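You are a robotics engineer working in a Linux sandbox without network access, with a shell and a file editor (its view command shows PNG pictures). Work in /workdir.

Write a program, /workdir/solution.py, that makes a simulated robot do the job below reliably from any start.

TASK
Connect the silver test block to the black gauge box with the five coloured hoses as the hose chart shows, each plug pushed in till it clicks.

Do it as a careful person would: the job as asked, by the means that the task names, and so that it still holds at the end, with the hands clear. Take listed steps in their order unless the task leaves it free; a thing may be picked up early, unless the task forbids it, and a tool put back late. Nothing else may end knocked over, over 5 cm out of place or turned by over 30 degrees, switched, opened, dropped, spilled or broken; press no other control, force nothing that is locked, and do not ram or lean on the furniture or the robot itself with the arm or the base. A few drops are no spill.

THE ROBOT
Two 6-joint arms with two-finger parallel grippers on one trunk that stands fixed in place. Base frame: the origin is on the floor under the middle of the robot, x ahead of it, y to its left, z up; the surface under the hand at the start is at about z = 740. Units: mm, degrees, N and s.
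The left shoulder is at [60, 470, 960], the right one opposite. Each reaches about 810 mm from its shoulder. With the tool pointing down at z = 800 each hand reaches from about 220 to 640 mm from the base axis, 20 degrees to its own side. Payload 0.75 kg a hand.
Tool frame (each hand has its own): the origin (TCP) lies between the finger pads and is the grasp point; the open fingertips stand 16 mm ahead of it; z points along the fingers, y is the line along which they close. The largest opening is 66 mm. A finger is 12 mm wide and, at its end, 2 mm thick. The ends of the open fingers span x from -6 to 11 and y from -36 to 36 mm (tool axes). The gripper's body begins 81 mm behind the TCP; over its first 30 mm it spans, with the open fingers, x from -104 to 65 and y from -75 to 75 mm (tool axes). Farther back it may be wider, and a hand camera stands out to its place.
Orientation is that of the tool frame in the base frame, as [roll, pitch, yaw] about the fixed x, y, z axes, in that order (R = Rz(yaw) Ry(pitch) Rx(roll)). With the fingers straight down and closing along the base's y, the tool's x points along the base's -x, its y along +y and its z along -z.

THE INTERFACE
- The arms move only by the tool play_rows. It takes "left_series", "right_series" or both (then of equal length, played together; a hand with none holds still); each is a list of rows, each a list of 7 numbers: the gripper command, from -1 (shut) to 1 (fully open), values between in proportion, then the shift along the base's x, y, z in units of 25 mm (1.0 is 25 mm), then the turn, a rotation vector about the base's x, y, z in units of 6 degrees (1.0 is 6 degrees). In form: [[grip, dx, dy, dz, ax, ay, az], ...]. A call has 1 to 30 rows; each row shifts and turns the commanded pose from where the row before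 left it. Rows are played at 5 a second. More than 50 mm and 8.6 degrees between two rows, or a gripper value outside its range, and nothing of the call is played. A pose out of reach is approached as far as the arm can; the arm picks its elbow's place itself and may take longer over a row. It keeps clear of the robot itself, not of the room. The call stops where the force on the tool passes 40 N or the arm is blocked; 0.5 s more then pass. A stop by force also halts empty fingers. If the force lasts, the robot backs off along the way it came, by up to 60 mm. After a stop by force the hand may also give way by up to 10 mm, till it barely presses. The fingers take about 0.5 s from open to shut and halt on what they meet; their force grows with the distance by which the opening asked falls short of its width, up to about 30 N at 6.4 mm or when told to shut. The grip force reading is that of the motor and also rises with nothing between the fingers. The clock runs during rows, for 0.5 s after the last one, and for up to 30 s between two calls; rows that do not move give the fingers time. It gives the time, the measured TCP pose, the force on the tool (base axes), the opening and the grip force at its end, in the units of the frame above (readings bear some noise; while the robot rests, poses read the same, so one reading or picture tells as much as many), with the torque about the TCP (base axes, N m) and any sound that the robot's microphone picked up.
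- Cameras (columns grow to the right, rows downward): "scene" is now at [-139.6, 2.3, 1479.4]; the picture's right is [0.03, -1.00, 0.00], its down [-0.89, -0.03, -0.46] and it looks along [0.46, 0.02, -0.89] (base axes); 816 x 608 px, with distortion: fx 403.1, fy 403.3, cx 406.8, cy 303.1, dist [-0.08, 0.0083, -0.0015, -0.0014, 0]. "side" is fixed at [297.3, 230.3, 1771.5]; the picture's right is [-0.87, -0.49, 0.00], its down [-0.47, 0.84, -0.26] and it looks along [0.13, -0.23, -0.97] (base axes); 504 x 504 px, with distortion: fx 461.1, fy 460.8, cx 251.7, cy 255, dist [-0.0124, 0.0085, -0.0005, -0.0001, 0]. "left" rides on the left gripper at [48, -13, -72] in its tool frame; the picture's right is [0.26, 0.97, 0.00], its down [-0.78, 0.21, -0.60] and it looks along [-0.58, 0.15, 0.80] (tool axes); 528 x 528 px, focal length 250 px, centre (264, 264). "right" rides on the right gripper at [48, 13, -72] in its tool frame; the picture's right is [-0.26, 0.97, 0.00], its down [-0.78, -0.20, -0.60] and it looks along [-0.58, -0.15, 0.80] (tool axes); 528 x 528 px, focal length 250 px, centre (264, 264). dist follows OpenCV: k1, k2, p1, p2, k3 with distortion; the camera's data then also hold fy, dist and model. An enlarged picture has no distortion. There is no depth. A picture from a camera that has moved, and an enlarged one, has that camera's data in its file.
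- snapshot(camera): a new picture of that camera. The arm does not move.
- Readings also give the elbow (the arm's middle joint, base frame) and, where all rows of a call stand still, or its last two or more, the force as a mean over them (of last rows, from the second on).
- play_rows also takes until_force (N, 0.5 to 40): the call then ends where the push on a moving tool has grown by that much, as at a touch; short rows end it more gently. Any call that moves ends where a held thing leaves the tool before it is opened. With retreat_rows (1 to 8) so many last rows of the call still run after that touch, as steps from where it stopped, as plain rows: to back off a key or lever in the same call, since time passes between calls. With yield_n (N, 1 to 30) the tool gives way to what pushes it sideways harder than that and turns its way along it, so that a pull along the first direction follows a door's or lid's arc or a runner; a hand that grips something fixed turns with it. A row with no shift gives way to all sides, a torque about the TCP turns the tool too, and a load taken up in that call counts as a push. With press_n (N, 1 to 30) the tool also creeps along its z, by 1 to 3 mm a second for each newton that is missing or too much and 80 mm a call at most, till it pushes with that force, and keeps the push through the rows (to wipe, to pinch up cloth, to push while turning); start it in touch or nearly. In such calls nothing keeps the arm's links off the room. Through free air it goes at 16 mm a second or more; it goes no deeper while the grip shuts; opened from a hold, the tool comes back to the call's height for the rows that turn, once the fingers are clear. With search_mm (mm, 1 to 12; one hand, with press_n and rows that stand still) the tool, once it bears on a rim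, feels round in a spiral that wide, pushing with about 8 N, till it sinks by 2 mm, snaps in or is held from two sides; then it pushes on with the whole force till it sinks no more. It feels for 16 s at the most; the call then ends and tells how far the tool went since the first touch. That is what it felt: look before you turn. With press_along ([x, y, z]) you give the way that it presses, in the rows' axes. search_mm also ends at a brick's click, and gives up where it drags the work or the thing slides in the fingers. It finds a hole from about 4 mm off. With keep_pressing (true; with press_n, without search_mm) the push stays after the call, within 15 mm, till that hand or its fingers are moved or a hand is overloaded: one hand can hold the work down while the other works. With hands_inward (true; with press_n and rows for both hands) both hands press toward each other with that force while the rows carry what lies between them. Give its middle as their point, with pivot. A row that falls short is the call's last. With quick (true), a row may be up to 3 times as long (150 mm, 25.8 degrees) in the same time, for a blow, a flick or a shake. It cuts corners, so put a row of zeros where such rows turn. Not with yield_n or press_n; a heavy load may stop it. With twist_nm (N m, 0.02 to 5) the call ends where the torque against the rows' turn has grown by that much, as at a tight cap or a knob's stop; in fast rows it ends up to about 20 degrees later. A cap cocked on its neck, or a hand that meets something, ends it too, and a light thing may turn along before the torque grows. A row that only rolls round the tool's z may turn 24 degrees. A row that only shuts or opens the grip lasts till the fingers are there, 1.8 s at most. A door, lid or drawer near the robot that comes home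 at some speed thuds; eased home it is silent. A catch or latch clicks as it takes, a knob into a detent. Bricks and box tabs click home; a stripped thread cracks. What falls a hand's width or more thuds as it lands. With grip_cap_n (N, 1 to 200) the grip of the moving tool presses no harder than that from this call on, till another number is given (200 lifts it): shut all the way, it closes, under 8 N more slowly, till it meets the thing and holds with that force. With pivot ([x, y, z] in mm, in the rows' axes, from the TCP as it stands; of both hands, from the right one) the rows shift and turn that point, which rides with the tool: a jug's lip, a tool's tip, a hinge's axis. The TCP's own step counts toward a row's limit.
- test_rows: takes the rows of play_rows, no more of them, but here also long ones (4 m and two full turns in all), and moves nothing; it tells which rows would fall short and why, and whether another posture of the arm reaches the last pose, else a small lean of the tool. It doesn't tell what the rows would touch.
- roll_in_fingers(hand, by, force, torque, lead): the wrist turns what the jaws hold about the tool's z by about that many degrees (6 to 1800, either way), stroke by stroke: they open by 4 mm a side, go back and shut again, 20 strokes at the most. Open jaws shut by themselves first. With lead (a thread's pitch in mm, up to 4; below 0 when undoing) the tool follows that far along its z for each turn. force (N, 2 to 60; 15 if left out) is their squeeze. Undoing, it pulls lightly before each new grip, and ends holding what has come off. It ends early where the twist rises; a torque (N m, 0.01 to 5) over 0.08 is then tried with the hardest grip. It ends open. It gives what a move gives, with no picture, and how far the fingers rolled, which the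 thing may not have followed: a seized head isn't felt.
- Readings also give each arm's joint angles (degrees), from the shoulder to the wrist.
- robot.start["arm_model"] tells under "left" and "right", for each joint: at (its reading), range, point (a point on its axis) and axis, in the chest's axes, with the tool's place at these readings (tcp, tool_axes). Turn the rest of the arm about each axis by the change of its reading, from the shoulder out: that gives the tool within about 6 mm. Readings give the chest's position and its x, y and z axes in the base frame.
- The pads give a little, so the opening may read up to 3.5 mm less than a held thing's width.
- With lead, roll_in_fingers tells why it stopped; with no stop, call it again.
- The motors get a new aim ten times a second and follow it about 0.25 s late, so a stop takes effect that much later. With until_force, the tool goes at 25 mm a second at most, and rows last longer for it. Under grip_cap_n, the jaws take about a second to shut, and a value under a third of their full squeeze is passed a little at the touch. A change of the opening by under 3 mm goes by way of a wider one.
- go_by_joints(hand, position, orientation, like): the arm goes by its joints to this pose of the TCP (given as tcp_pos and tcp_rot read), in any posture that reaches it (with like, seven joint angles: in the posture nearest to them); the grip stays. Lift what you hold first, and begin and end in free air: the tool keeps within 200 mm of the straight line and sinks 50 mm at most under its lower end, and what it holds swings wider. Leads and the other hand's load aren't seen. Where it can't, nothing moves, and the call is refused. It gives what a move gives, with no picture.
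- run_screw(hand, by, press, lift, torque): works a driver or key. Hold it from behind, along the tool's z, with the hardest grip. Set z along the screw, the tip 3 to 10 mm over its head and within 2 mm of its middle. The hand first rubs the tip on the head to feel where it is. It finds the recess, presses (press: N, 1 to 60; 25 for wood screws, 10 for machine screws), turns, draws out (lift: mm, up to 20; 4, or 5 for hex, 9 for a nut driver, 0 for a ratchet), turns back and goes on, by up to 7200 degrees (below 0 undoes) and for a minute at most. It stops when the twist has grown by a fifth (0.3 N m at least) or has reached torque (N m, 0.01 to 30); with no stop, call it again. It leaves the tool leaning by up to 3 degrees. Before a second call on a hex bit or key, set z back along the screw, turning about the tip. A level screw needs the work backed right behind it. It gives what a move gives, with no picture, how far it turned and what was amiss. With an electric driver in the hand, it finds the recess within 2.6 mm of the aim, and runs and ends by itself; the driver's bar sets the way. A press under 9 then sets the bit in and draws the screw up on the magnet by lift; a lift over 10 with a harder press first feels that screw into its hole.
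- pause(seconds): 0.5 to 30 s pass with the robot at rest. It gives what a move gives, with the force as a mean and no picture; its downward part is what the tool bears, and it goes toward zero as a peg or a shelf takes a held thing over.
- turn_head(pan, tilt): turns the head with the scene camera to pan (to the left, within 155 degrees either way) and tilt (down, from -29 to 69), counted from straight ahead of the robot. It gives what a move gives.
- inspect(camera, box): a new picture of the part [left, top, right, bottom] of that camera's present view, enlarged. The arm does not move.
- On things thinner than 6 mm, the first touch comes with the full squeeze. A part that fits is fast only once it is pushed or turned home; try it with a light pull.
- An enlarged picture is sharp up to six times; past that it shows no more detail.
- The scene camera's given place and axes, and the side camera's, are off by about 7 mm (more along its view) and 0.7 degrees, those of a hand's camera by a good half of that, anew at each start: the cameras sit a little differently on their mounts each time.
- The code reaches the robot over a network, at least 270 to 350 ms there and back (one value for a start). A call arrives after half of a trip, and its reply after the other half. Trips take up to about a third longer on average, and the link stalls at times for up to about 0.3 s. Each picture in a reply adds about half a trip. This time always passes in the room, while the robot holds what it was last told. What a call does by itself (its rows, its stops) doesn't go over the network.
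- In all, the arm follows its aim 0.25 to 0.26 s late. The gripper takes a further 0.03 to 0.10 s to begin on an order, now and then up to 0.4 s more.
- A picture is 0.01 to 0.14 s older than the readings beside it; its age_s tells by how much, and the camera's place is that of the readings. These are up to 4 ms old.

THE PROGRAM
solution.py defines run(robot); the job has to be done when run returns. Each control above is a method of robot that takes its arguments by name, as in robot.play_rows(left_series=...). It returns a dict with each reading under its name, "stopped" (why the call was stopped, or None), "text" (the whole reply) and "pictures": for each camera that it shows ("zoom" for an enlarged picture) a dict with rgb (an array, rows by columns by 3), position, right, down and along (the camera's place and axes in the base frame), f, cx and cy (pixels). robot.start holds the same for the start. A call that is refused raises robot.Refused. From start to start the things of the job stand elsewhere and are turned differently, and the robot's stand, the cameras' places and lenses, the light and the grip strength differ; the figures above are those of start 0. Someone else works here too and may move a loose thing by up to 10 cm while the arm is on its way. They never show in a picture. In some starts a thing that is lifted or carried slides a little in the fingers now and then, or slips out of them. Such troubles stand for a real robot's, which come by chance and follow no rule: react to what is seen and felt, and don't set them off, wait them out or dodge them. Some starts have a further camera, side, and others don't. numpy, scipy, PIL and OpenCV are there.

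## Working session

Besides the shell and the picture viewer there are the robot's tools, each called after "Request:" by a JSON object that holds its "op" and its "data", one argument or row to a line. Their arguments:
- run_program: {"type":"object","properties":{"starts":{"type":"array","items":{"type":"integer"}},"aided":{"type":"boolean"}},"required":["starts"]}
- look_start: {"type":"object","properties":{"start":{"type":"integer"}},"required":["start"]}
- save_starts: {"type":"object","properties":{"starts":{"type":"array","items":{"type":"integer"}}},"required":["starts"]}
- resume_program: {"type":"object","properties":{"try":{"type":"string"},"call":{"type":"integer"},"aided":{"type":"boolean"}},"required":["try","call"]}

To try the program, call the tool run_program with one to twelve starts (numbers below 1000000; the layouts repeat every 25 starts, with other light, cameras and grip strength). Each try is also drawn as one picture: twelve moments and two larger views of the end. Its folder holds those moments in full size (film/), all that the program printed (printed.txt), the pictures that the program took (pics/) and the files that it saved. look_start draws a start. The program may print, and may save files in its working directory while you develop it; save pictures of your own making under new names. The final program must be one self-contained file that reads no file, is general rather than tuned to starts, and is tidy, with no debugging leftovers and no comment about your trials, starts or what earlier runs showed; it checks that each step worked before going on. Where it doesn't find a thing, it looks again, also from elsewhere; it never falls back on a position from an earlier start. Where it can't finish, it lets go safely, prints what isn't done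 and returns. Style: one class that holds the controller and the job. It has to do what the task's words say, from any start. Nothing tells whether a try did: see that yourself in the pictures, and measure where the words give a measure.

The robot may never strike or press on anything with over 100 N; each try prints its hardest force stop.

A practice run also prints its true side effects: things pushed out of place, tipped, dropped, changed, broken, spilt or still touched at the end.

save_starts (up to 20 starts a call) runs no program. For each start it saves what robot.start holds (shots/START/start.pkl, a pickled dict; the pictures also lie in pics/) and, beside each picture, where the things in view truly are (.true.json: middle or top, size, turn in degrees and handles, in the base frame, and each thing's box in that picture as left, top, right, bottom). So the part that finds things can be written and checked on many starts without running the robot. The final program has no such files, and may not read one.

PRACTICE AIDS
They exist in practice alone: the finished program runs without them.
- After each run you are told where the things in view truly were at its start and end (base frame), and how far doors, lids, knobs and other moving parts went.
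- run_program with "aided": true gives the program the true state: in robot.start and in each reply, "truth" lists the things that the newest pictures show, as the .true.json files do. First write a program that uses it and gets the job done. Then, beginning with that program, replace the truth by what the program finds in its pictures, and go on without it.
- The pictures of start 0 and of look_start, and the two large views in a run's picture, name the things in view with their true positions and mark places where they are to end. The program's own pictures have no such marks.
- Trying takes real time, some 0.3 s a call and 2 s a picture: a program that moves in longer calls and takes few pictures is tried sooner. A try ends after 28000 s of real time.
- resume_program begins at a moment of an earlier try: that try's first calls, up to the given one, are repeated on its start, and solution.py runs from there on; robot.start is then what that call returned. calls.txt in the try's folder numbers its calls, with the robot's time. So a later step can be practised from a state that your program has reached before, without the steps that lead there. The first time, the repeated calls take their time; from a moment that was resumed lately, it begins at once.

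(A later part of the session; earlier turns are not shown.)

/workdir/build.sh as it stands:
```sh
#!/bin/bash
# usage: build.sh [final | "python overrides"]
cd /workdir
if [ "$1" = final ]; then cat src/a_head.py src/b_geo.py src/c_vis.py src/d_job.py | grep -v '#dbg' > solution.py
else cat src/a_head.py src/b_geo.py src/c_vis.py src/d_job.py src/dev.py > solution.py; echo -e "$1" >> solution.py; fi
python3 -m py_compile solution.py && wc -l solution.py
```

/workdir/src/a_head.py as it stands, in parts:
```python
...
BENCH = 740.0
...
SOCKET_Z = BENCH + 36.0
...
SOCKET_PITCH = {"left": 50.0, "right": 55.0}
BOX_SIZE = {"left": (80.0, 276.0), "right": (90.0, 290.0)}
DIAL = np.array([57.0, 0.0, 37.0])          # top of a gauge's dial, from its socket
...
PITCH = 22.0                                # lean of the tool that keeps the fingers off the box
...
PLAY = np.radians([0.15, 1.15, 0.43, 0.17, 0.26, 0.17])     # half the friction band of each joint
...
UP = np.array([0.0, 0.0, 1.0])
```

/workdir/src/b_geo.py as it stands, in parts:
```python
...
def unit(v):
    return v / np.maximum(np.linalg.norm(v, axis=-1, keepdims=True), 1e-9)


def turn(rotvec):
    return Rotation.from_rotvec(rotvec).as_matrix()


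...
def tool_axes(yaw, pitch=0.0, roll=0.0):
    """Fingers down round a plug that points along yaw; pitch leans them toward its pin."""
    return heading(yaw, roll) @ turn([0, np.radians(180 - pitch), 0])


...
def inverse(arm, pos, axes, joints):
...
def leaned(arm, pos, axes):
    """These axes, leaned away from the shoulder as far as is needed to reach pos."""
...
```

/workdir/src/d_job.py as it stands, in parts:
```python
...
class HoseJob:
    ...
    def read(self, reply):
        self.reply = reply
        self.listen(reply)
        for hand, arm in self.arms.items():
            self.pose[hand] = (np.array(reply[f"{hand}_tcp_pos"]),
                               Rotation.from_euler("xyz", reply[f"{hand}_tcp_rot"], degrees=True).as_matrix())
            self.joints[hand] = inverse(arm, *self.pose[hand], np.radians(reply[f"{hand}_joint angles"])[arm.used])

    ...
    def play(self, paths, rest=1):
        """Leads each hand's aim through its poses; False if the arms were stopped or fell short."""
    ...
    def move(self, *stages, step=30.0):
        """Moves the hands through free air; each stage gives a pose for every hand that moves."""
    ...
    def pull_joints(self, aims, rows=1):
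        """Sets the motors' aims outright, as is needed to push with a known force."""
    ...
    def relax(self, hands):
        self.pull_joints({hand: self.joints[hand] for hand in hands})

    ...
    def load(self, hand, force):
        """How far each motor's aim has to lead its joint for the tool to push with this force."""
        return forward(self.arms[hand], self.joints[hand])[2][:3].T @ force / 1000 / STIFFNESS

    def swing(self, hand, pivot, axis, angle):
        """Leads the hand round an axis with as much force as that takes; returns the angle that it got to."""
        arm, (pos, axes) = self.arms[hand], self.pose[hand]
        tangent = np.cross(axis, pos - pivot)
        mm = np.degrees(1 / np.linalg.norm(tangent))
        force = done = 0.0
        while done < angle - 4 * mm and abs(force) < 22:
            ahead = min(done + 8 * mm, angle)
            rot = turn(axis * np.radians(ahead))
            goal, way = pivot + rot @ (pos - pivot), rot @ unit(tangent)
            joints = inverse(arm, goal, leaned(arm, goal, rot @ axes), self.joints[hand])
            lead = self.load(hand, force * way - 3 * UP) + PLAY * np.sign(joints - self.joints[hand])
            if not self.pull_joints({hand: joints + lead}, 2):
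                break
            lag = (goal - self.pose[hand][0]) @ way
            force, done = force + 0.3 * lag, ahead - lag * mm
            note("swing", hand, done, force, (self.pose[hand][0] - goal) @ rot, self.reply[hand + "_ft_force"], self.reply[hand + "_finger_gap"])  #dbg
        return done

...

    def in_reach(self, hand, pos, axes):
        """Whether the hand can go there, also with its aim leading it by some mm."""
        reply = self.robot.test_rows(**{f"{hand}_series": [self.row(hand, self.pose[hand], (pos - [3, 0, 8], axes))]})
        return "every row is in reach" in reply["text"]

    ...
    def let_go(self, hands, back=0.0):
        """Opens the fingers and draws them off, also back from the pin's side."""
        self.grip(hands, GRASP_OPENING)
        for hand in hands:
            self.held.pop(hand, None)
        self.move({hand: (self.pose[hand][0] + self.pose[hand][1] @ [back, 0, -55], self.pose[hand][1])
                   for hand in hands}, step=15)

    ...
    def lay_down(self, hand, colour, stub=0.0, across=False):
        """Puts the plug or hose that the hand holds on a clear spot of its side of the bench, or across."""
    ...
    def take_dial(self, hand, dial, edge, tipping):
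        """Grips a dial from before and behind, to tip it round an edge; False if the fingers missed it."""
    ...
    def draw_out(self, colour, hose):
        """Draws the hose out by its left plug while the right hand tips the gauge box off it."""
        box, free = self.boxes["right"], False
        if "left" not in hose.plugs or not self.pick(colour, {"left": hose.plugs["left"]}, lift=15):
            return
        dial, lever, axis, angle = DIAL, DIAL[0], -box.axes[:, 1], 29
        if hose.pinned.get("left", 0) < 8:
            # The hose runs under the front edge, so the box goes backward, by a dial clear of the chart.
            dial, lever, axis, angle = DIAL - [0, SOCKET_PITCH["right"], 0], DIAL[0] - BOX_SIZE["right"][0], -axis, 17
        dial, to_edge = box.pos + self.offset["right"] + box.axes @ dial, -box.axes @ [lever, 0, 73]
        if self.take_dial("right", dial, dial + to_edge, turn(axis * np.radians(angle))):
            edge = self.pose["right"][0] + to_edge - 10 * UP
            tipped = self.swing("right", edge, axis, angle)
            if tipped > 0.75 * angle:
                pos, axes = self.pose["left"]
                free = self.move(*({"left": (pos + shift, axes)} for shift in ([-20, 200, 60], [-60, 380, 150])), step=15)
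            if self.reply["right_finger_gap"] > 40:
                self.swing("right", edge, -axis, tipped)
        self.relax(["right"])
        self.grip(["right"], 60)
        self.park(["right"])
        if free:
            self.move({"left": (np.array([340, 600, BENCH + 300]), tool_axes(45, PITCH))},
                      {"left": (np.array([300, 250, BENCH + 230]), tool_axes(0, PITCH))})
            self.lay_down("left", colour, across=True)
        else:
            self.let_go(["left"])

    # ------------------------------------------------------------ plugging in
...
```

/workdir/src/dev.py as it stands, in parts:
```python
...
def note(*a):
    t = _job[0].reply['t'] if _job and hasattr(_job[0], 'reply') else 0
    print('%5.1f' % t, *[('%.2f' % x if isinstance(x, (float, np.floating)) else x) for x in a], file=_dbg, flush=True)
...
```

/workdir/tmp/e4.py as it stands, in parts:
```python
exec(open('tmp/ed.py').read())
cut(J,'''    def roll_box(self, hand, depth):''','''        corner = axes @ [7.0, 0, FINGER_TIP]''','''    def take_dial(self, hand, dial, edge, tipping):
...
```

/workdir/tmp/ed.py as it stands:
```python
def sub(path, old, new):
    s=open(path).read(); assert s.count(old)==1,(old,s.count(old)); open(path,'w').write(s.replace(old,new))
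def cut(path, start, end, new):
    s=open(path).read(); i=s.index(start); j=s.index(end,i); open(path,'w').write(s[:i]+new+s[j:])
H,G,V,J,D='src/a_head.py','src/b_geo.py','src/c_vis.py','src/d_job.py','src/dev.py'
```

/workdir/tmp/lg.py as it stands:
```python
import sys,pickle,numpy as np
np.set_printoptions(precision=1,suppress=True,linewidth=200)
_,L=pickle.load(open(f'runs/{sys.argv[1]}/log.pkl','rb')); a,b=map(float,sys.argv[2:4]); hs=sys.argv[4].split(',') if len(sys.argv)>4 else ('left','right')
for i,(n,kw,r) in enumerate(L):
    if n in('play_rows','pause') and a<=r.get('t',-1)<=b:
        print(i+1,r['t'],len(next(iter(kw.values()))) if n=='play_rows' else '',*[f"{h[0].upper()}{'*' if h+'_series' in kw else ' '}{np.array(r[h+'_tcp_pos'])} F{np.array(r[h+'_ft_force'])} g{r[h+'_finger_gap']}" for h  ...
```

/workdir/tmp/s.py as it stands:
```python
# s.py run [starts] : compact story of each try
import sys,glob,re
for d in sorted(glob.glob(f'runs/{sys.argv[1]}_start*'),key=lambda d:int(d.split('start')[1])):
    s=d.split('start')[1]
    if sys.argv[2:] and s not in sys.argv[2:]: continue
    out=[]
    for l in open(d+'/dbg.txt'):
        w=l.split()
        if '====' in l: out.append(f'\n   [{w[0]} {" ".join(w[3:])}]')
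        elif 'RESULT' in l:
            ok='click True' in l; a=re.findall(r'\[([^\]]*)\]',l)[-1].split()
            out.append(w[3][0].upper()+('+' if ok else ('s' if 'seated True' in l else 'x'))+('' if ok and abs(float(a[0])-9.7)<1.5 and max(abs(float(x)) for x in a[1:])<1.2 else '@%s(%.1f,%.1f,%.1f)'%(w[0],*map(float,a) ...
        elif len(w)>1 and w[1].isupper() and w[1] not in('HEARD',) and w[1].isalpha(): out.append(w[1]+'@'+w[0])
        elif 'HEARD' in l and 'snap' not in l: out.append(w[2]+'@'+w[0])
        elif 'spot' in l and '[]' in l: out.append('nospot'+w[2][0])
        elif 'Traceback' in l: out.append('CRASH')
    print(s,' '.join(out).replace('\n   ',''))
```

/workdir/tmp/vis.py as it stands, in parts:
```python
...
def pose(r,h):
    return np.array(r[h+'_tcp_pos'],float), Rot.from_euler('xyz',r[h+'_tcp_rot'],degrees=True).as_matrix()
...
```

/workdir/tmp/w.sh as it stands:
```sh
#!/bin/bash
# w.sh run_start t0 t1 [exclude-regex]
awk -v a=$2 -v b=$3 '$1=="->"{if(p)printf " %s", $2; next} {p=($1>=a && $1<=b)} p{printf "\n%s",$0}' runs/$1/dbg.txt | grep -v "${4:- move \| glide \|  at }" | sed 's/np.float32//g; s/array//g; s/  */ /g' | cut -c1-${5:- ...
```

```bash
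cd /workdir; python3 tmp/s.py 036; python3 tmp/sv.py 3 620 036_start19:90 036_start44:100 036_start69:90; for s in 19 44 69; do tmp/w.sh 036_start$s 20.9 120 "hose [brwg]\| box \|  at \| glide\|order\| move\|lying\|grasp\|spot\|test_rows" 150; echo; done
```

```text
19 [20.3 yellow]
44 [20.3 yellow] thud@65.4 STOPPED@69.0
69 [19.9 yellow] STOPPED@62.8

 43.5 held left [-0.14 0.61 15.62] pitch 21.51 yaw 1.03 q 0.69 gap 16.00 o008
 43.5 dial grip 15.00 35.00
 51.4 dial [27.76 -4.35 60.9 ] 0.60
 53.8 dial [11.19 2.66 39.23] 0.60
 57.2 down [ 2.14 0.75 -4.71] [1.4, -2.6, 13.1]
 82.2 hose yellow 201 set() {'left': np.float64(-19.0), 'right': np.float64(42.0)} [('left', ([440., 196.]), 100.0, (1.36), set()), ('right', ([ 529.,


 43.0 held left [ 1.53 0.68 16.24] pitch 21.70 yaw 1.72 q 0.66 gap 15.40 o008
 43.0 dial grip 15.00 35.00
 50.7 dial [29.34 -3.2 59.33] 0.60
 53.1 dial [10.17 0.9 39.1 ] 0.60
 56.5 down [ 3.07 1.32 -5.01] [2.3, -0.8, 11.7]
 61.0 swing right 3.69 0.67 [-1.7 -0.44 -1.78] [-16.7, -7.8, 16.5] 46.40
 62.5 swing right 7.47 1.31 [-1.24 -0.27 -2.6 ] [-14.8, -5.3, 13.3] 46.40
 63.9 swing right 11.42 1.86 [-0.51 -0.09 -3.7 ] [-16.4, -5.1, 13.0] 46.40
 65.4 swing right 15.79 2.22 [ 0.43 -0.22 -4.32] [-15.8, -4.5, 11.4] 46.40
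 65.4 HEARD thud call 39
 69.0 STOPPED stopped in row 14 (left hand): the held thing left the tool; the commanded pose is now the measured one
 70.5 swing right 6.97 -0.72 [-2.62 0.34 1.94] [10.0, -0.1, -0.7] 46.60
 72.0 swing right 14.20 -1.56 [-3.23 0.1 4.1 ] [5.7, -1.4, 0.3] 46.40
 92.6 hose yellow 183 set() {'left': np.float64(-56.5), 'right': np.float64(42.0)} [('left', ([419., 90.]), 115.0, (1.39), set()), ('right', ([ 567., 


 42.5 held left [ 2.78 0.64 14.56] pitch 22.15 yaw 0.87 q 0.70 gap 16.00 o008
 42.5 dial grip 20.00 35.00
 50.0 dial [28.92 -4.47 57.17] 0.60
 52.4 dial [17.79 2.54 36.78] 0.60
 55.9 down [ 0.51 0.91 -7.48] [-1.0, -1.7, 12.7]
 60.4 swing right 2.34 1.31 [-3.77 -0.75 -2.27] [-18.5, -8.1, 17.1] 46.80
 62.8 STOPPED stopped in row 3 (right hand): the held thing left the tool; the commanded pose is now the measured one
 83.1 hose yellow 256 set() {'left': np.float64(-25.0), 'right': np.float64(42.0)} [('left', ([421., 211.]), 100.0, (1.36), set()), ('right', ([ 532.,
```

View /workdir/tmp/a.png

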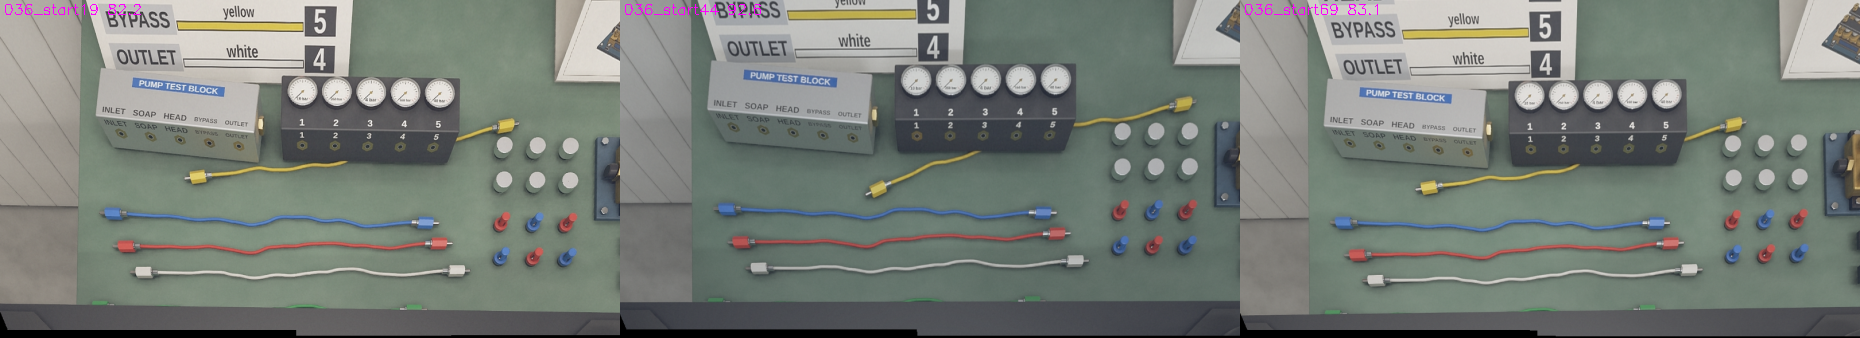

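```bash
cd /workdir; for s in 19 44 69; do python3 tmp/lg.py 036_start$s 52 66 right | cut -c1-120; tmp/w.sh 036_start$s 49 58 "xxx" | grep "moved\|move right"; done; ls runs/036_start19/pics/*zoom.png | tail -4
```

```text
30 53.8 5 R*[ 533.8 -152.6  846.2] F[-8.1 -3.6  2.7] g66.1  
32 57.2 10 R*[ 536.7 -142.3  820.1] F[ 1.4 -2.6 13.1] g60.0  
33 58.5 2 R*[ 536.5 -142.4  820.2] F[-1.9 -2.2  5.6] g60.0  
34 60.3 1 R*[ 537.  -142.1  821.1] F[ 3.  -0.8  5.7] g56.6  
35 62.1 2 R*[ 533.8 -140.4  821.2] F[-7.4 -3.9  8.3] g46.4  
36 63.4 1 R*[ 533.9 -140.4  821.3] F[-5.  -1.6  5.4] g59.7  
 51.4 move right [ 529.93 -153.63 880.09] err [-1.53 -2.07 -0.99] [0.21 0.03 0.26]
 51.4 moved [ 0. -12. -6.7]
 53.8 move right [ 533.32 -153.47 845.37] err [0.48 0.87 0.83] [ 0.08 -0.45 -0.19]
 53.8 moved [ 0. 6. -4.]
 57.2 move right [ 534.56 -143.05 809.81] err [ 2.14 0.75 10.29] [ 0.64 -0.69 -0.35]
30 53.1 5 R*[ 531.7 -154.6  846.4] F[2.4 1.4 3.9] g66.0  
32 56.5 10 R*[ 536.1 -143.   820.9] F[ 2.3 -0.8 11.7] g59.6  
33 57.8 2 R*[ 535.8 -143.1  821.2] F[-2. -3.  7.] g60.0  
34 59.5 1 R*[ 533.8 -141.9  821.2] F[-7.3 -2.9  6.1] g46.2  
35 61.0 3 R*[ 539.5 -142.3  822.2] F[-16.7  -7.8  16.5] g46.4  
36 62.5 3 R*[ 545.3 -142.1  822.9] F[-14.8  -5.3  13.3] g46.4  
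37 63.9 3 R*[ 551.4 -141.9  822.9] F[-16.4  -5.1  13. ] g46.4  
38 65.4 3 R*[ 558.  -142.   822.9] F[-15.8  -4.5  11.4] g46.4  
 50.7 move right [ 531.26 -153.06 879.19] err [-1.66 -0.84 -1.69] [-0.12 -0.05 0.24]
 50.7 moved [ -2. -12.7 -5.3]
 53.1 move right [ 532.47 -153.55 845.87] err [-0.77 -1.05 0.53] [ 0. 0. -0.1]
 53.1 moved [-0.6 4.8 -3.4]
 56.5 move right [ 533.03 -144.32 810.91] err [3.07 1.32 9.99] [ 0.43 -1.12 -0.19]
30 52.4 5 R*[ 533.1 -150.9  852. ] F[-4.8 -2.1  3.6] g65.9  
32 55.9 10 R*[ 531.9 -146.   821.6] F[-1.  -1.7 12.7] g59.6  
33 57.2 2 R*[ 531.6 -145.8  822.6] F[1.9 2.  2.3] g59.6  
34 58.9 1 R*[ 530.8 -146.   822.1] F[-3.  -0.9  4.6] g46.8  
35 60.4 3 R*[ 534.4 -146.6  822.8] F[-18.5  -8.1  17.1] g46.8  
36 62.8 3 R*[ 554.2 -155.6  827.9] F[5.6 2.1 0.3] g0.0 stopped in row 3 (right hand): the 
37 64.0 2 R*[ 554.2 -155.7  827.8] F[3.9 1.3 1. ] g0.0  
38 65.4 1 R*[ 553.3 -155.9  827.7] F[-0.4 -0.4  0.6] g59.8  
 50.0 move right [ 529.85 -149.2 880.85] err [-1.65 -2.4 -1.45] [ 0.08 0.23 -0.03]
 50.0 moved [ -2.7 -14.7 -5.2]
 52.4 move right [ 531.21 -151.95 847.63] err [1.89 1.05 4.37] [-0.02 -0.68 -0.26]
 52.4 moved [-1.3 0.7 -2. ]
 55.9 move right [ 531.39 -146.91 814.08] err [0.51 0.91 7.52] [ 0.62 -0.98 0.28]
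runs/036_start19/pics/035_zoom.png
runs/036_start19/pics/038_zoom.png
runs/036_start19/pics/053_zoom.png
runs/036_start19/pics/054_zoom.png
```

```bash
cd /workdir; grep -h "HEARD" runs/0[23]*/dbg.txt | awk '{print $3}' | sort | uniq -c; grep "HEARD" runs/0[23]*/dbg.txt | grep -v snap | cut -c1-90; sed -n '/def swing/,/return done/p' src/d_job.py >/dev/null
```

```text
      2 pop
    221 snap
      5 thud
runs/024_start4/dbg.txt:115.2 HEARD pop call 80
runs/024_start4/dbg.txt:386.3 HEARD pop call 265
runs/024_start4/dbg.txt:390.2 HEARD thud call 268
runs/027_start18/dbg.txt:253.9 HEARD thud call 168
runs/027_start21/dbg.txt:141.8 HEARD thud call 97
runs/029_start19/dbg.txt: 79.5 HEARD thud call 50
runs/036_start44/dbg.txt: 65.4 HEARD thud call 39
```

```bash
cd /workdir; cat > tmp/e5.py <<'E'
exec(open('tmp/ed.py').read())
cut(J,'''    def swing(self, hand, pivot, axis, angle):''','''    def in_reach(''','''    def swing(self, hand, upright, radius, axis, angle):
        """Leads the hand to this angle on an arc from the upright pose, with the force that it takes; False if stuck."""
        arm, pivot, tangent = self.arms[hand], upright[0] - radius, np.cross(axis, radius)
        mm, force, ahead = np.degrees(1 / np.linalg.norm(radius)), 0.0, None
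        for _ in range(16):
            now = self.pose[hand][0] - pivot
            done = np.degrees(np.arctan2(now @ tangent, now @ radius))
            force += 0 if ahead is None else 0.3 * (ahead - done) / mm
            note("swing", hand, done, force, self.pose[hand][0] - pivot - turn(axis * np.radians(done)) @ radius, self.reply[hand + "_ft_force"], self.reply[hand + "_finger_gap"])  #dbg
            if abs(angle - done) < 3 * mm or abs(force) > 22:
                break
            ahead = done + np.clip(angle - done, -8 * mm, 8 * mm)
            # The tool tips no farther than the thing has, or it would lever the loaded finger off it.
            rot, tipping = (turn(axis * np.radians(part)) for part in (ahead, min(done, ahead)))
            goal = pivot + rot @ radius
            joints = inverse(arm, goal, leaned(arm, goal, tipping @ upright[1]), self.joints[hand])
            lead = self.load(hand, force * rot @ unit(tangent) - 3 * UP) + PLAY * np.sign(joints - self.joints[hand])
            if not self.pull_joints({hand: joints + lead}, 2):
                break
        return abs(angle - done) < 10 * mm and self.reply[f"{hand}_finger_gap"] > 3

    def grip(self, hands, opening):
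        self.opening.update(dict.fromkeys(hands, opening))
        self.play({hand: [self.pose[hand]] for hand in hands}, rest=4)

''')
cut(J,'''        dial, lever, axis, angle = DIAL, DIAL[0]''','''        self.relax(["right"])
        self.grip(["right"], 60)''','''        dial, lever, axis, angle, pull = DIAL, DIAL[0], -box.axes[:, 1], 28, ([-20, 200, 60], [-60, 380, 150])
        if hose.pinned.get("left", 0) < 8:
            # The hose runs under the front edge, so the box goes backward, by a dial clear of the chart.
            dial, lever, axis = DIAL - [0, SOCKET_PITCH["right"], 0], DIAL[0] - BOX_SIZE["right"][0], -axis
            angle, pull = 15, ([-160, -45, 50], [-180, 140, 70])
        dial, to_edge = box.pos + self.offset["right"] + box.axes @ dial, -box.axes @ [lever, 0, SOCKET_Z + DIAL[2] - BENCH]
        if self.take_dial("right", dial, dial + to_edge, turn(axis * np.radians(angle))):
            arc = self.pose["right"], 10 * UP - to_edge, axis
            if self.swing("right", *arc, angle):
                pos, axes = self.pose["left"]
                free = self.move(*({"left": (pos + shift, axes)} for shift in pull), step=15)
            if self.reply["right_finger_gap"] > 40:
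                self.swing("right", *arc, 0)
''')
sub(J,'''        if free:
            self.move({"left": (np.array([340, 600, BENCH + 300]), tool_axes(45, PITCH))},
                      {"left": (np.array([300, 250, BENCH + 230]), tool_axes(0, PITCH))})
            self.lay_down("left", colour, across=True)
        else:
            self.let_go(["left"])
''','''        across = free and self.pose["left"][0][1] > 450
        if across:
            self.move({"left": (np.array([340, 600, BENCH + 300]), tool_axes(45, PITCH))},
                      {"left": (np.array([300, 250, BENCH + 230]), tool_axes(0, PITCH))})
        if free:
            self.lay_down("left", colour, across=across)
        else:
            self.let_go(["left"])
''')
E
python3 tmp/e5.py;  ./build.sh "ROUNDS=1"
```

```text
1560 solution.py
```

Request:
{"op": "run_program", "data": {
  "starts": [19,44,69,29,33],
  "aided": true
}}

```text
start 19: the program ran to its end; ended at 109 s after 55 calls; force stops 0; side effects: none; picture: runs/037_start19/film.png
truly, at the start (base frame, mm): blue test hose middle [374.0, 78.0, 743.0]; blue test plug middle [378.0, 352.0, 749.0], turned 0.0 degrees; blue test plug middle [370.0, -196.0, 749.0], turned 1.0 degrees; green test hose middle [215.0, 97.0, 743.0]; green test plug middle [214.0, 371.0, 749.0], turned 171.0 degrees; green test plug middle [216.0, -177.0, 749.0], turned 1.0 degrees; red test hose middle [327.0, 54.0, 743.0]; red test plug middle [321.0, 328.0, 749.0], turned 6.0 degrees; red test plug middle [334.0, -220.0, 749.0], turned 2.0 degrees; yellow test hose middle [491.0, -64.0, 743.0]; yellow test plug middle [440.0, 205.0, 749.0], turned -170.0 degrees; yellow test plug middle [543.0, -333.0, 749.0], turned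 11.0 degrees; white test hose middle [280.0, 23.0, 743.0]; white test plug middle [275.0, 297.0, 749.0], turned 172.0 degrees; white test plug middle [286.0, -251.0, 749.0], turned 2.0 degrees; silver test block middle [526.0, 225.0, 773.0], turned -95.0 degrees
truly, at the end (base frame, mm): blue test hose middle [374.0, 78.0, 743.0]; blue test plug middle [378.0, 352.0, 749.0], turned 1.0 degrees; blue test plug middle [370.0, -196.0, 749.0], turned 6.0 degrees; green test hose middle [215.0, 97.0, 743.0]; green test plug middle [214.0, 371.0, 749.0], turned 171.0 degrees; green test plug middle [216.0, -177.0, 749.0], turned 1.0 degrees; red test hose middle [327.0, 54.0, 743.0]; red test plug middle [321.0, 328.0, 749.0], turned 6.0 degrees; red test plug middle [334.0, -220.0, 749.0], turned 2.0 degrees; yellow test hose middle [382.0, 43.0, 746.0]; yellow test plug middle [418.0, 304.0, 748.0], turned -20.0 degrees; yellow test plug middle [459.0, -208.0, 747.0], turned -147.0 degrees; white test hose middle [280.0, 23.0, 743.0]; white test plug middle [275.0, 297.0, 749.0], turned 172.0 degrees; white test plug middle [286.0, -251.0, 749.0], turned 2.0 degrees; blue check valve middle [310.0, -441.0, 755.0], turned 130.0 degrees
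Not connected: blue hose at the test block, blue hose at the gauge box, green hose at the test block, green hose at the gauge box, red hose at the test block, red hose at the gauge box, yellow hose at the test block, yellow hose at the gauge box, white hose at the test block, white hose at the gauge box

start 44: the program ran to its end; ended at 108 s after 55 calls; force stops 0; side effects: none; picture: runs/037_start44/film.png
truly, at the start (base frame, mm): blue test hose middle [374.0, 78.0, 743.0]; blue test plug middle [378.0, 352.0, 749.0], turned 0.0 degrees; blue test plug middle [370.0, -196.0, 749.0], turned 1.0 degrees; green test hose middle [215.0, 97.0, 743.0]; green test plug middle [214.0, 371.0, 749.0], turned 171.0 degrees; green test plug middle [216.0, -177.0, 749.0], turned 1.0 degrees; red test hose middle [327.0, 54.0, 743.0]; red test plug middle [320.0, 328.0, 749.0], turned 6.0 degrees; red test plug middle [334.0, -220.0, 749.0], turned 2.0 degrees; yellow test hose middle [491.0, -64.0, 743.0]; yellow test plug middle [440.0, 205.0, 749.0], turned -170.0 degrees; yellow test plug middle [543.0, -333.0, 749.0], turned 11.0 degrees; white test hose middle [280.0, 23.0, 743.0]; white test plug middle [275.0, 297.0, 749.0], turned 172.0 degrees; white test plug middle [286.0, -251.0, 749.0], turned 2.0 degrees; black gauge box middle [524.0, -88.0, 778.0], turned -90.0 degrees
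truly, at the end (base frame, mm): blue test hose middle [374.0, 78.0, 743.0]; blue test plug middle [378.0, 352.0, 749.0], turned 0.0 degrees; blue test plug middle [370.0, -196.0, 749.0], turned 1.0 degrees; green test hose middle [215.0, 97.0, 743.0]; green test plug middle [214.0, 371.0, 749.0], turned 171.0 degrees; green test plug middle [216.0, -177.0, 749.0], turned 1.0 degrees; red test hose middle [327.0, 54.0, 743.0]; red test plug middle [320.0, 328.0, 749.0], turned 23.0 degrees; red test plug middle [334.0, -220.0, 749.0], turned 3.0 degrees; yellow test hose middle [382.0, 34.0, 746.0]; yellow test plug middle [420.0, 293.0, 747.0], turned 161.0 degrees; yellow test plug middle [463.0, -215.0, 747.0], turned 30.0 degrees; white test hose middle [280.0, 23.0, 743.0]; white test plug middle [275.0, 297.0, 749.0], turned 172.0 degrees; white test plug middle [286.0, -251.0, 749.0], turned 2.0 degrees; blue check valve middle [310.0, -441.0, 755.0], turned 130.0 degrees
Not connected: blue hose at the test block, blue hose at the gauge box, green hose at the test block, green hose at the gauge box, red hose at the test block, red hose at the gauge box, yellow hose at the test block, yellow hose at the gauge box, white hose at the test block, white hose at the gauge box

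start 69: the program ran to its end; ended at 109 s after 56 calls; force stops 0; side effects: none; picture: runs/037_start69/film.png
truly, at the start (base frame, mm): blue test hose middle [374.0, 78.0, 743.0]; blue test plug middle [378.0, 352.0, 749.0], turned 0.0 degrees; blue test plug middle [370.0, -196.0, 749.0], turned 1.0 degrees; green test hose middle [215.0, 97.0, 743.0]; green test plug middle [214.0, 371.0, 749.0], turned 171.0 degrees; green test plug middle [216.0, -177.0, 749.0], turned 1.0 degrees; red test hose middle [327.0, 54.0, 743.0]; red test plug middle [321.0, 328.0, 749.0], turned 6.0 degrees; red test plug middle [334.0, -220.0, 749.0], turned 2.0 degrees; yellow test hose middle [491.0, -64.0, 743.0]; yellow test plug middle [440.0, 205.0, 749.0], turned -170.0 degrees; yellow test plug middle [543.0, -333.0, 749.0], turned 11.0 degrees; white test hose middle [280.0, 23.0, 743.0]; white test plug middle [275.0, 297.0, 749.0], turned 172.0 degrees; white test plug middle [286.0, -251.0, 749.0], turned 2.0 degrees; black gauge box middle [524.0, -88.0, 778.0], turned -90.0 degrees
truly, at the end (base frame, mm): blue test hose middle [374.0, 78.0, 743.0]; blue test plug middle [378.0, 352.0, 749.0], turned 0.0 degrees; blue test plug middle [370.0, -196.0, 749.0], turned 178.0 degrees; green test hose middle [215.0, 97.0, 743.0]; green test plug middle [214.0, 371.0, 749.0], turned 171.0 degrees; green test plug middle [216.0, -177.0, 749.0], turned 1.0 degrees; red test hose middle [327.0, 54.0, 743.0]; red test plug middle [321.0, 328.0, 749.0], turned 11.0 degrees; red test plug middle [334.0, -220.0, 749.0], turned 3.0 degrees; yellow test hose middle [387.0, -17.0, 746.0]; yellow test plug middle [414.0, 243.0, 748.0], turned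 165.0 degrees; yellow test plug middle [489.0, -255.0, 747.0], turned 40.0 degrees; white test hose middle [280.0, 23.0, 743.0]; white test plug middle [275.0, 297.0, 749.0], turned 172.0 degrees; white test plug middle [286.0, -251.0, 749.0], turned 2.0 degrees; blue check valve middle [310.0, -441.0, 755.0], turned 130.0 degrees
Not connected: blue hose at the test block, blue hose at the gauge box, green hose at the test block, green hose at the gauge box, red hose at the test block, red hose at the gauge box, yellow hose at the test block, yellow hose at the gauge box, white hose at the test block, white hose at the gauge box

start 29: the program ran to its end; ended at 131 s after 60 calls; force stops 0; side effects: none; picture: runs/037_start29/film.png
truly, at the start (base frame, mm): blue test hose middle [426.0, 91.0, 745.0]; blue test plug middle [413.0, 363.0, 747.0], turned 0.0 degrees; blue test plug middle [426.0, -182.0, 748.0], turned 176.0 degrees; green test hose middle [296.0, 62.0, 743.0]; green test plug middle [283.0, 336.0, 749.0], turned 173.0 degrees; green test plug middle [308.0, -212.0, 749.0], turned 3.0 degrees; red test hose middle [459.0, 108.0, 743.0]; red test plug middle [493.0, 376.0, 749.0], turned -175.0 degrees; red test plug middle [374.0, -152.0, 749.0], turned 158.0 degrees; yellow test hose middle [578.0, 41.0, 743.0]; yellow test plug middle [512.0, 307.0, 749.0], turned 14.0 degrees; yellow test plug middle [645.0, -225.0, 749.0], turned -166.0 degrees; white test hose middle [332.0, 133.0, 743.0]; white test plug middle [343.0, 407.0, 749.0], turned 168.0 degrees; white test plug middle [321.0, -141.0, 749.0], turned -1.0 degrees; blue check valve middle [360.0, -277.0, 755.0], turned 90.0 degrees
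truly, at the end (base frame, mm): blue test hose middle [426.0, 90.0, 745.0]; blue test plug middle [413.0, 363.0, 747.0], turned 0.0 degrees; blue test plug middle [427.0, -182.0, 748.0], turned 176.0 degrees; green test hose middle [296.0, 62.0, 743.0]; green test plug middle [283.0, 336.0, 749.0], turned 180.0 degrees; green test plug middle [308.0, -212.0, 749.0], turned 4.0 degrees; red test hose middle [457.0, 111.0, 744.0]; red test plug middle [478.0, 379.0, 748.0], turned 6.0 degrees; red test plug middle [372.0, -148.0, 748.0], turned 161.0 degrees; yellow test hose middle [335.0, 157.0, 750.0]; yellow test plug middle [339.0, -76.0, 748.0], turned 20.0 degrees; yellow test plug middle [512.0, 236.0, 749.0], turned 69.0 degrees; white test hose middle [332.0, 133.0, 743.0]; white test plug middle [343.0, 407.0, 749.0], turned 174.0 degrees; white test plug middle [321.0, -141.0, 749.0], turned 171.0 degrees; blue check valve middle [360.0, -391.0, 755.0], turned 130.0 degrees
Not connected: blue hose at the test block, blue hose at the gauge box, green hose at the test block, green hose at the gauge box, red hose at the test block, red hose at the gauge box, yellow hose at the test block, yellow hose at the gauge box, white hose at the test block, white hose at the gauge box

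start 33: the program ran to its end; ended at 125 s after 58 calls; force stops 0; side effects: none; picture: runs/037_start33/film.png
truly, at the start (base frame, mm): blue test hose middle [371.0, 84.0, 743.0]; blue test plug middle [370.0, 358.0, 749.0], turned 1.0 degrees; blue test plug middle [372.0, -190.0, 749.0], turned 2.0 degrees; green test hose middle [233.0, 57.0, 743.0]; green test plug middle [223.0, 331.0, 749.0], turned 173.0 degrees; green test plug middle [243.0, -217.0, 749.0], turned 3.0 degrees; red test hose middle [327.0, 54.0, 743.0]; red test plug middle [327.0, 328.0, 749.0], turned 5.0 degrees; red test plug middle [326.0, -220.0, 749.0], turned 1.0 degrees; yellow test hose middle [528.0, -23.0, 743.0]; yellow test plug middle [471.0, 245.0, 749.0], turned 13.0 degrees; yellow test plug middle [584.0, -291.0, 749.0], turned 70.0 degrees; white test hose middle [286.0, 85.0, 743.0]; white test plug middle [295.0, 358.0, 749.0], turned 169.0 degrees; white test plug middle [277.0, -189.0, 749.0], turned -1.0 degrees; blue check valve middle [310.0, -327.0, 755.0], turned 90.0 degrees
truly, at the end (base frame, mm): blue test hose middle [370.0, 84.0, 745.0]; blue test plug middle [365.0, 358.0, 747.0], turned 1.0 degrees; blue test plug middle [368.0, -190.0, 748.0], turned -180.0 degrees; green test hose middle [233.0, 57.0, 743.0]; green test plug middle [223.0, 331.0, 749.0], turned 173.0 degrees; green test plug middle [243.0, -217.0, 749.0], turned 3.0 degrees; red test hose middle [327.0, 54.0, 743.0]; red test plug middle [327.0, 328.0, 749.0], turned 3.0 degrees; red test plug middle [326.0, -220.0, 749.0], turned 2.0 degrees; yellow test hose middle [312.0, 162.0, 746.0]; yellow test plug middle [297.0, -86.0, 748.0], turned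 19.0 degrees; yellow test plug middle [491.0, 291.0, 747.0], turned 84.0 degrees; white test hose middle [286.0, 85.0, 743.0]; white test plug middle [295.0, 358.0, 749.0], turned 178.0 degrees; white test plug middle [277.0, -189.0, 749.0], turned -1.0 degrees; blue check valve middle [310.0, -441.0, 755.0], turned 130.0 degrees
Not connected: blue hose at the test block, blue hose at the gauge box, green hose at the test block, green hose at the gauge box, red hose at the test block, red hose at the gauge box, yellow hose at the test block, yellow hose at the gauge box, white hose at the test block, white hose at the gauge box
```

```bash
cd /workdir; python3 tmp/s.py 037; python3 tmp/sv.py 3 620 037_start19:190 037_start44:190 037_start69:190 037_start29:190 037_start33:190; for s in 19 69 29 33; do tmp/w.sh 037_start$s 50 140 "hose [brwg]\| box \|  at \| glide\|order\| move\|lying\|grasp\|spot\|test_rows\|dial" 130; echo; done
```

```text
19 [20.7 yellow] STOPPED@80.8 LAY@94.5
29 [20.9 yellow] CROWDED@28.3 STOPPED@85.9 LAY@106.2
33 [20.5 yellow] STOPPED@81.4 STOPPED@82.4 LAY@101.5
44 [20.8 yellow] STOPPED@79.9 LAY@93.6
69 [20.3 yellow] LAY@94.5

 57.7 down [ 0.74 0.45 -6.9 ] [-1.1, -2.3, 10.4]
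 60.9 swing right 0.00 0.00 [ 0. 0. -0.] [1.5, -0.2, 8.2] 47.10
 62.3 swing right 0.46 2.18 [ 0.33 -0.29 -0.86] [-23.0, -11.4, 19.7] 47.10
 63.8 swing right 0.97 4.35 [ 0.39 -0.08 -1.05] [-25.1, -11.4, 17.2] 47.10
 65.2 swing right 2.18 6.18 [ 0.42 -0.06 -1.19] [-21.5, -9.0, 16.9] 47.10
 66.7 swing right 3.52 7.95 [ 0.54 -0.33 -1.67] [-29.0, -10.2, 14.0] 47.10
 68.2 swing right 5.16 9.59 [ 0.6 -0.1 -2.03] [-29.9, -9.8, 10.5] 47.10
 69.6 swing right 6.86 11.19 [ 0.65 -0.17 -2.45] [-32.5, -8.7, 8.9] 47.10
 71.1 swing right 9.61 12.31 [ 0.59 -0.11 -2.74] [-33.0, -7.8, 9.0] 47.10
 72.7 swing right 13.64 12.82 [ 0.4 -0.03 -2.84] [-32.2, -5.6, 8.0] 47.10
 78.9 swing right 14.52 0.00 [ 0.34 -0.11 -2.72] [-25.5, -3.7, 8.3] 47.10
 80.8 STOPPED stopped in row 3 (right hand): the held thing left the tool; the commanded pose is now the measured one
 94.5 LAY left [412.09 296.07 748.5 ] 80 0.00
107.4 hose yellow 562 set() [('left', ([414., 295.]), 75.0, (1.36), set()), ('right', ([ 445., -216.]), -65.0, (1.2), set())]


 56.6 down [ 2.72 0.85 -6.1 ] [1.1, -1.9, 10.7]
 59.7 swing right -0.00 0.00 [-0. 0. 0.] [-6.2, -1.9, 4.4] 46.30
 61.1 swing right 0.86 2.00 [ 0.26 0.28 -0.68] [-22.7, -11.8, 18.8] 46.30
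 62.6 swing right 1.90 3.91 [ 0.33 0.45 -0.95] [-21.6, -9.3, 17.7] 46.30
 64.1 swing right 2.78 5.90 [ 0.34 0.43 -1. ] [-28.6, -12.4, 15.9] 46.30
 65.5 swing right 4.16 7.66 [ 0.4 0.39 -1.27] [-29.2, -10.9, 14.2] 46.30
 67.0 swing right 5.44 9.45 [ 0.48 0.15 -1.66] [-32.0, -10.0, 12.4] 46.30
 68.4 swing right 7.72 10.79 [ 0.45 -0.21 -1.78] [-30.8, -8.2, 10.2] 46.30
 69.9 swing right 11.77 11.30 [ 0.28 -0.42 -1.59] [-31.0, -5.7, 8.6] 46.30
 71.4 swing right 15.51 11.06 [ 0.31 -0.33 -2.8 ] [-28.6, -4.3, 7.4] 46.30
 77.6 swing right 15.77 0.00 [ 0.31 -0.34 -2.94] [-24.8, -2.4, 8.6] 46.30
 79.0 swing right 9.10 0.72 [ 0.45 0.55 -2.08] [5.8, 1.7, 8.3] 46.60
 80.5 swing right 1.73 1.76 [-0.02 0.55 0.04] [0.7, -1.2, 9.7] 46.50
 94.5 LAY left [404.46 237.93 748.5 ] 80 0.00
107.5 hose yellow 531 set() [('left', ([396., 250.]), 80.0, (1.37), set()), ('right', ([ 480., -245.]), -50.0, (1.32), set())]


 53.5 down [ 1.66 0.26 -4.27] [-1.5, -2.1, 9.8]
 56.5 swing right 0.00 0.00 [-0. 0. -0.] [-2.7, -1.5, 5.9] 46.60
 57.9 swing right 1.13 1.80 [-0.15 -0.18 -0.21] [21.5, 13.3, 0.7] 46.50
 59.4 swing right 2.27 3.60 [-0.38 -0.06 -0.59] [25.5, 15.6, -0.9] 46.60
 60.8 swing right 3.16 5.53 [-0.54 -0.92 -0.82] [28.5, 14.1, -2.8] 46.80
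 62.3 swing right 3.84 7.58 [-0.72 -1.07 -1.13] [29.8, 11.4, -2.5] 46.60
 63.7 swing right 5.22 9.25 [-0.81 -1.27 -1.35] [29.2, 10.1, -3.8] 46.60
 65.2 swing right 7.74 10.32 [-0.61 -1.05 -1.12] [28.2, 6.8, -3.4] 46.60
 66.6 swing right 10.42 11.30 [-0.36 -0.55 -0.74] [27.3, 6.3, -1.8] 46.60
 68.0 swing right 14.29 11.66 [-0.07 0.15 -0.2 ] [26.1, 3.6, -0.1] 46.60
 69.4 swing right 19.04 11.56 [0.06 1.08 0.05] [24.2, 3.1, 0.5] 46.60
 70.9 swing right 24.83 10.91 [0.28 2.11 1.04] [21.4, 1.3, 4.9] 46.60
 72.3 swing right 31.67 8.98 [0.3 4.75 1.63] [19.1, 3.6, 7.1] 46.50
 73.9 swing right 31.05 7.37 [0.22 3.8 0.69] [4.3, -6.0, 20.6] 46.80
 75.3 swing right 29.85 6.39 [0.22 3.4 0.74] [-4.3, -12.9, 20.4] 46.80
 77.0 swing right 29.61 5.55 [0.29 4.42 0.98] [-0.4, -8.8, 17.9] 46.80
 83.8 swing right 29.38 0.00 [0.3 4.54 1.01] [1.0, -7.6, 17.0] 46.80
 85.9 STOPPED stopped in row 3 (right hand): the held thing left the tool; the commanded pose is now the measured one
106.2 LAY left [341.34 -74.66 748.5 ] -80 0.00
129.5 hose yellow 538 set() [('right', ([334., -84.]), -75.0, (1.39), set()), ('left', ([514., 229.]), -25.0, (1.37), set())]


 52.7 down [ 2.11 0.12 -6.12] [-9.1, -7.7, 9.0]
 55.7 swing right 0.00 0.00 [0. 0. 0.] [3.9, 2.3, 7.8] 46.20
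 57.1 swing right 1.36 1.68 [-0.82 -0.48 -1.33] [18.2, 10.4, 3.3] 46.20
 58.5 swing right 2.50 3.48 [-1.06 -0.69 -1.8 ] [24.3, 14.7, 2.6] 46.20
 60.0 swing right 3.88 5.15 [-1.49 -0.35 -2.57] [26.6, 14.6, -0.2] 46.20
 61.4 swing right 5.47 6.72 [-1.38 -0.38 -2.55] [29.7, 14.5, -1.5] 46.20
 62.8 swing right 6.94 8.34 [-1.33 -0.23 -2.58] [29.9, 13.9, -2.8] 46.20
 64.2 swing right 9.02 9.64 [-1.37 -0.26 -2.91] [32.1, 13.7, -3.9] 46.20
 65.6 swing right 11.31 10.84 [-1.22 -0.15 -2.87] [31.5, 11.7, -2.2] 46.20
 67.0 swing right 14.47 11.57 [-0.89 0.03 -2.41] [29.6, 10.0, -1.2] 46.20
 68.4 swing right 18.21 12.00 [-0.7 0.03 -2.35] [28.3, 8.9, 1.0] 46.20
 69.8 swing right 23.53 11.59 [-0.36 0.16 -1.76] [25.0, 7.2, 2.2] 46.20
 71.2 swing right 29.41 10.85 [-0.21 0.5 -1.69] [23.7, 5.7, 5.5] 46.50
 78.1 swing right 30.15 0.00 [-0.22 0.75 -1.8 ] [18.6, 2.5, 4.2] 46.50
 79.5 swing right 26.76 -0.61 [-0.51 0.28 -3.47] [-1.0, -1.9, 16.0] 46.20
 81.4 STOPPED stopped in row 3 (right hand): the held thing left the tool; the commanded pose is now the measured one
 82.4 STOPPED stopped in row 1 (right hand): the held thing left the tool; the commanded pose is now the measured one
101.5 LAY left [301.11 -83.93 748.5 ] -80 0.00
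124.2 hose yellow 582 set() [('right', ([292., -91.]), -80.0, (1.4), set()), ('left', ([484., 281.]), -15.0, (1.36), set())]
```

View /workdir/tmp/a.png

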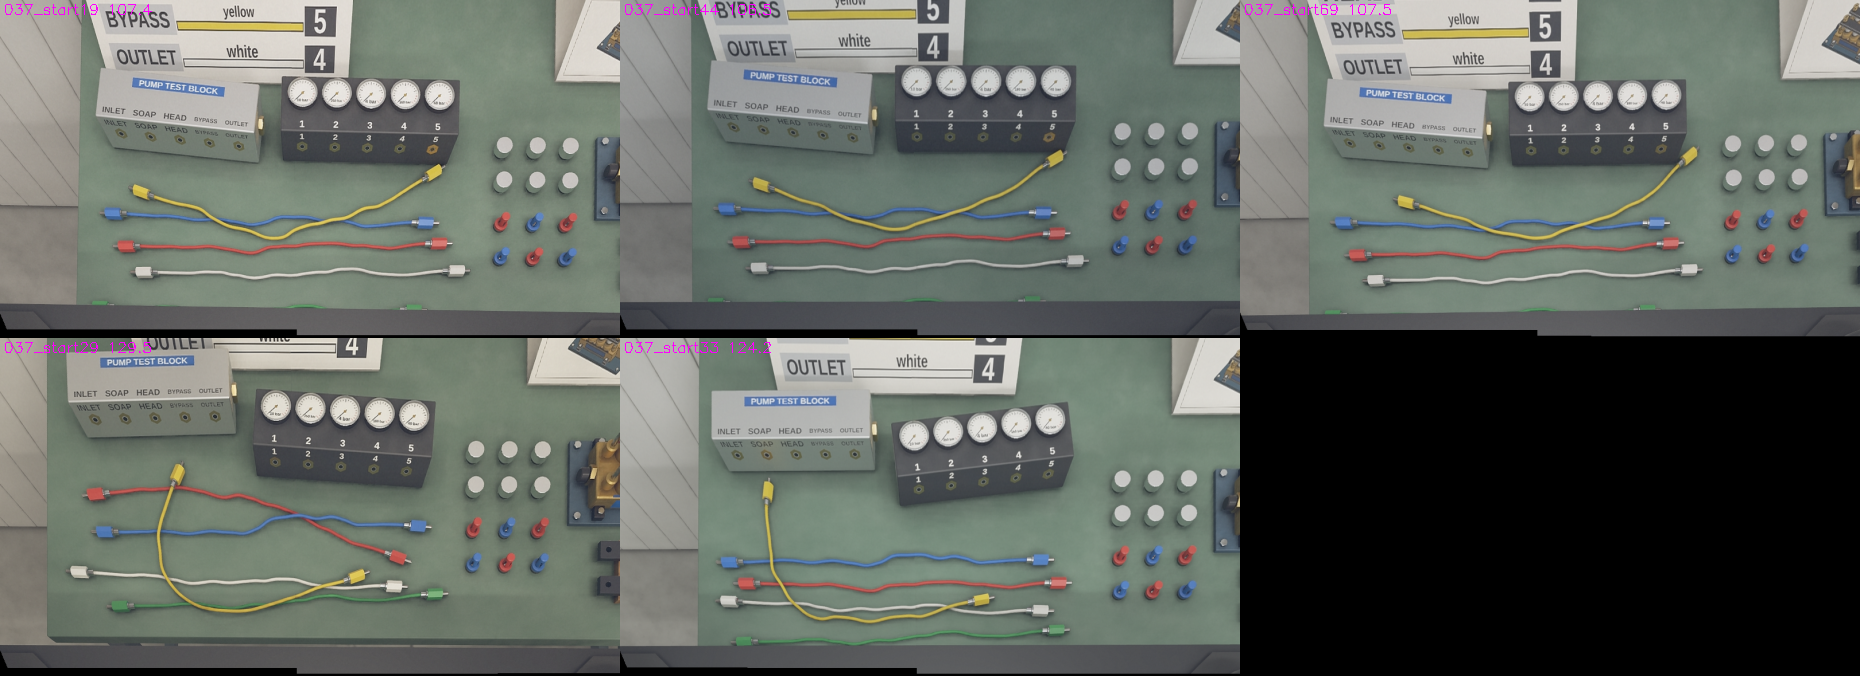

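```bash
cd /workdir; cat > tmp/e6.py <<'E'
exec(open('tmp/ed.py').read())
cut(J,'''    def swing(self, hand, upright, radius, axis, angle):''','''    def grip(''','''    def swing(self, hand, arc, angle):
        """Leads the hand to this angle on an arc, with the force that it takes; False if it does not get there."""
        arm, tangent = self.arms[hand], np.cross(arc.axis, arc.radius)
        mm, ahead = np.degrees(1 / np.linalg.norm(tangent)), None
        for _ in range(20):
            now = self.pose[hand][0] - arc.pivot
            done = np.degrees(np.arctan2(now @ tangent, now @ arc.radius))
            arc.force += 0 if ahead is None else 0.3 * (ahead - done) / mm
            note("swing", hand, done, arc.force, now - turn(arc.axis * np.radians(done)) @ arc.radius, self.reply[hand + "_ft_force"], self.reply[hand + "_finger_gap"])  #dbg
            if (angle - done if angle else done) < 3 * mm or abs(arc.force) > 22:
                break
            ahead = done + np.clip(angle - done, -6 * mm, 8 * mm)
            # The tool tips no farther than the thing has, or it would lever the loaded finger off it.
            rot, tipping = (turn(arc.axis * np.radians(part)) for part in (ahead, min(done, ahead)))
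            goal = arc.pivot + rot @ arc.radius
            joints = inverse(arm, goal, leaned(arm, goal, tipping @ arc.upright), self.joints[hand])
            lead = self.load(hand, arc.force * rot @ unit(tangent) - 3 * UP) + PLAY * np.sign(joints - self.joints[hand])
            if not self.pull_joints({hand: joints + lead}, 2):
                break
        return abs(angle - done) < 10 * mm and self.reply[f"{hand}_finger_gap"] > 3

''')
sub(J,'''            arc = self.pose["right"], 10 * UP - to_edge, axis
            if self.swing("right", *arc, angle):''','''            (pos, upright), radius = self.pose["right"], 10 * UP - to_edge
            arc = SimpleNamespace(pivot=pos - radius, radius=radius, axis=axis, upright=upright, force=3.0)
            if self.swing("right", arc, angle):''')
sub(J,'self.swing("right", *arc, 0)','self.swing("right", arc, 0)')
sub(J,'[-180, 140, 70]','[-180, 190, 70]')
E
python3 tmp/e6.py;  ./build.sh "ROUNDS=14"
```

```text
1561 solution.py
```

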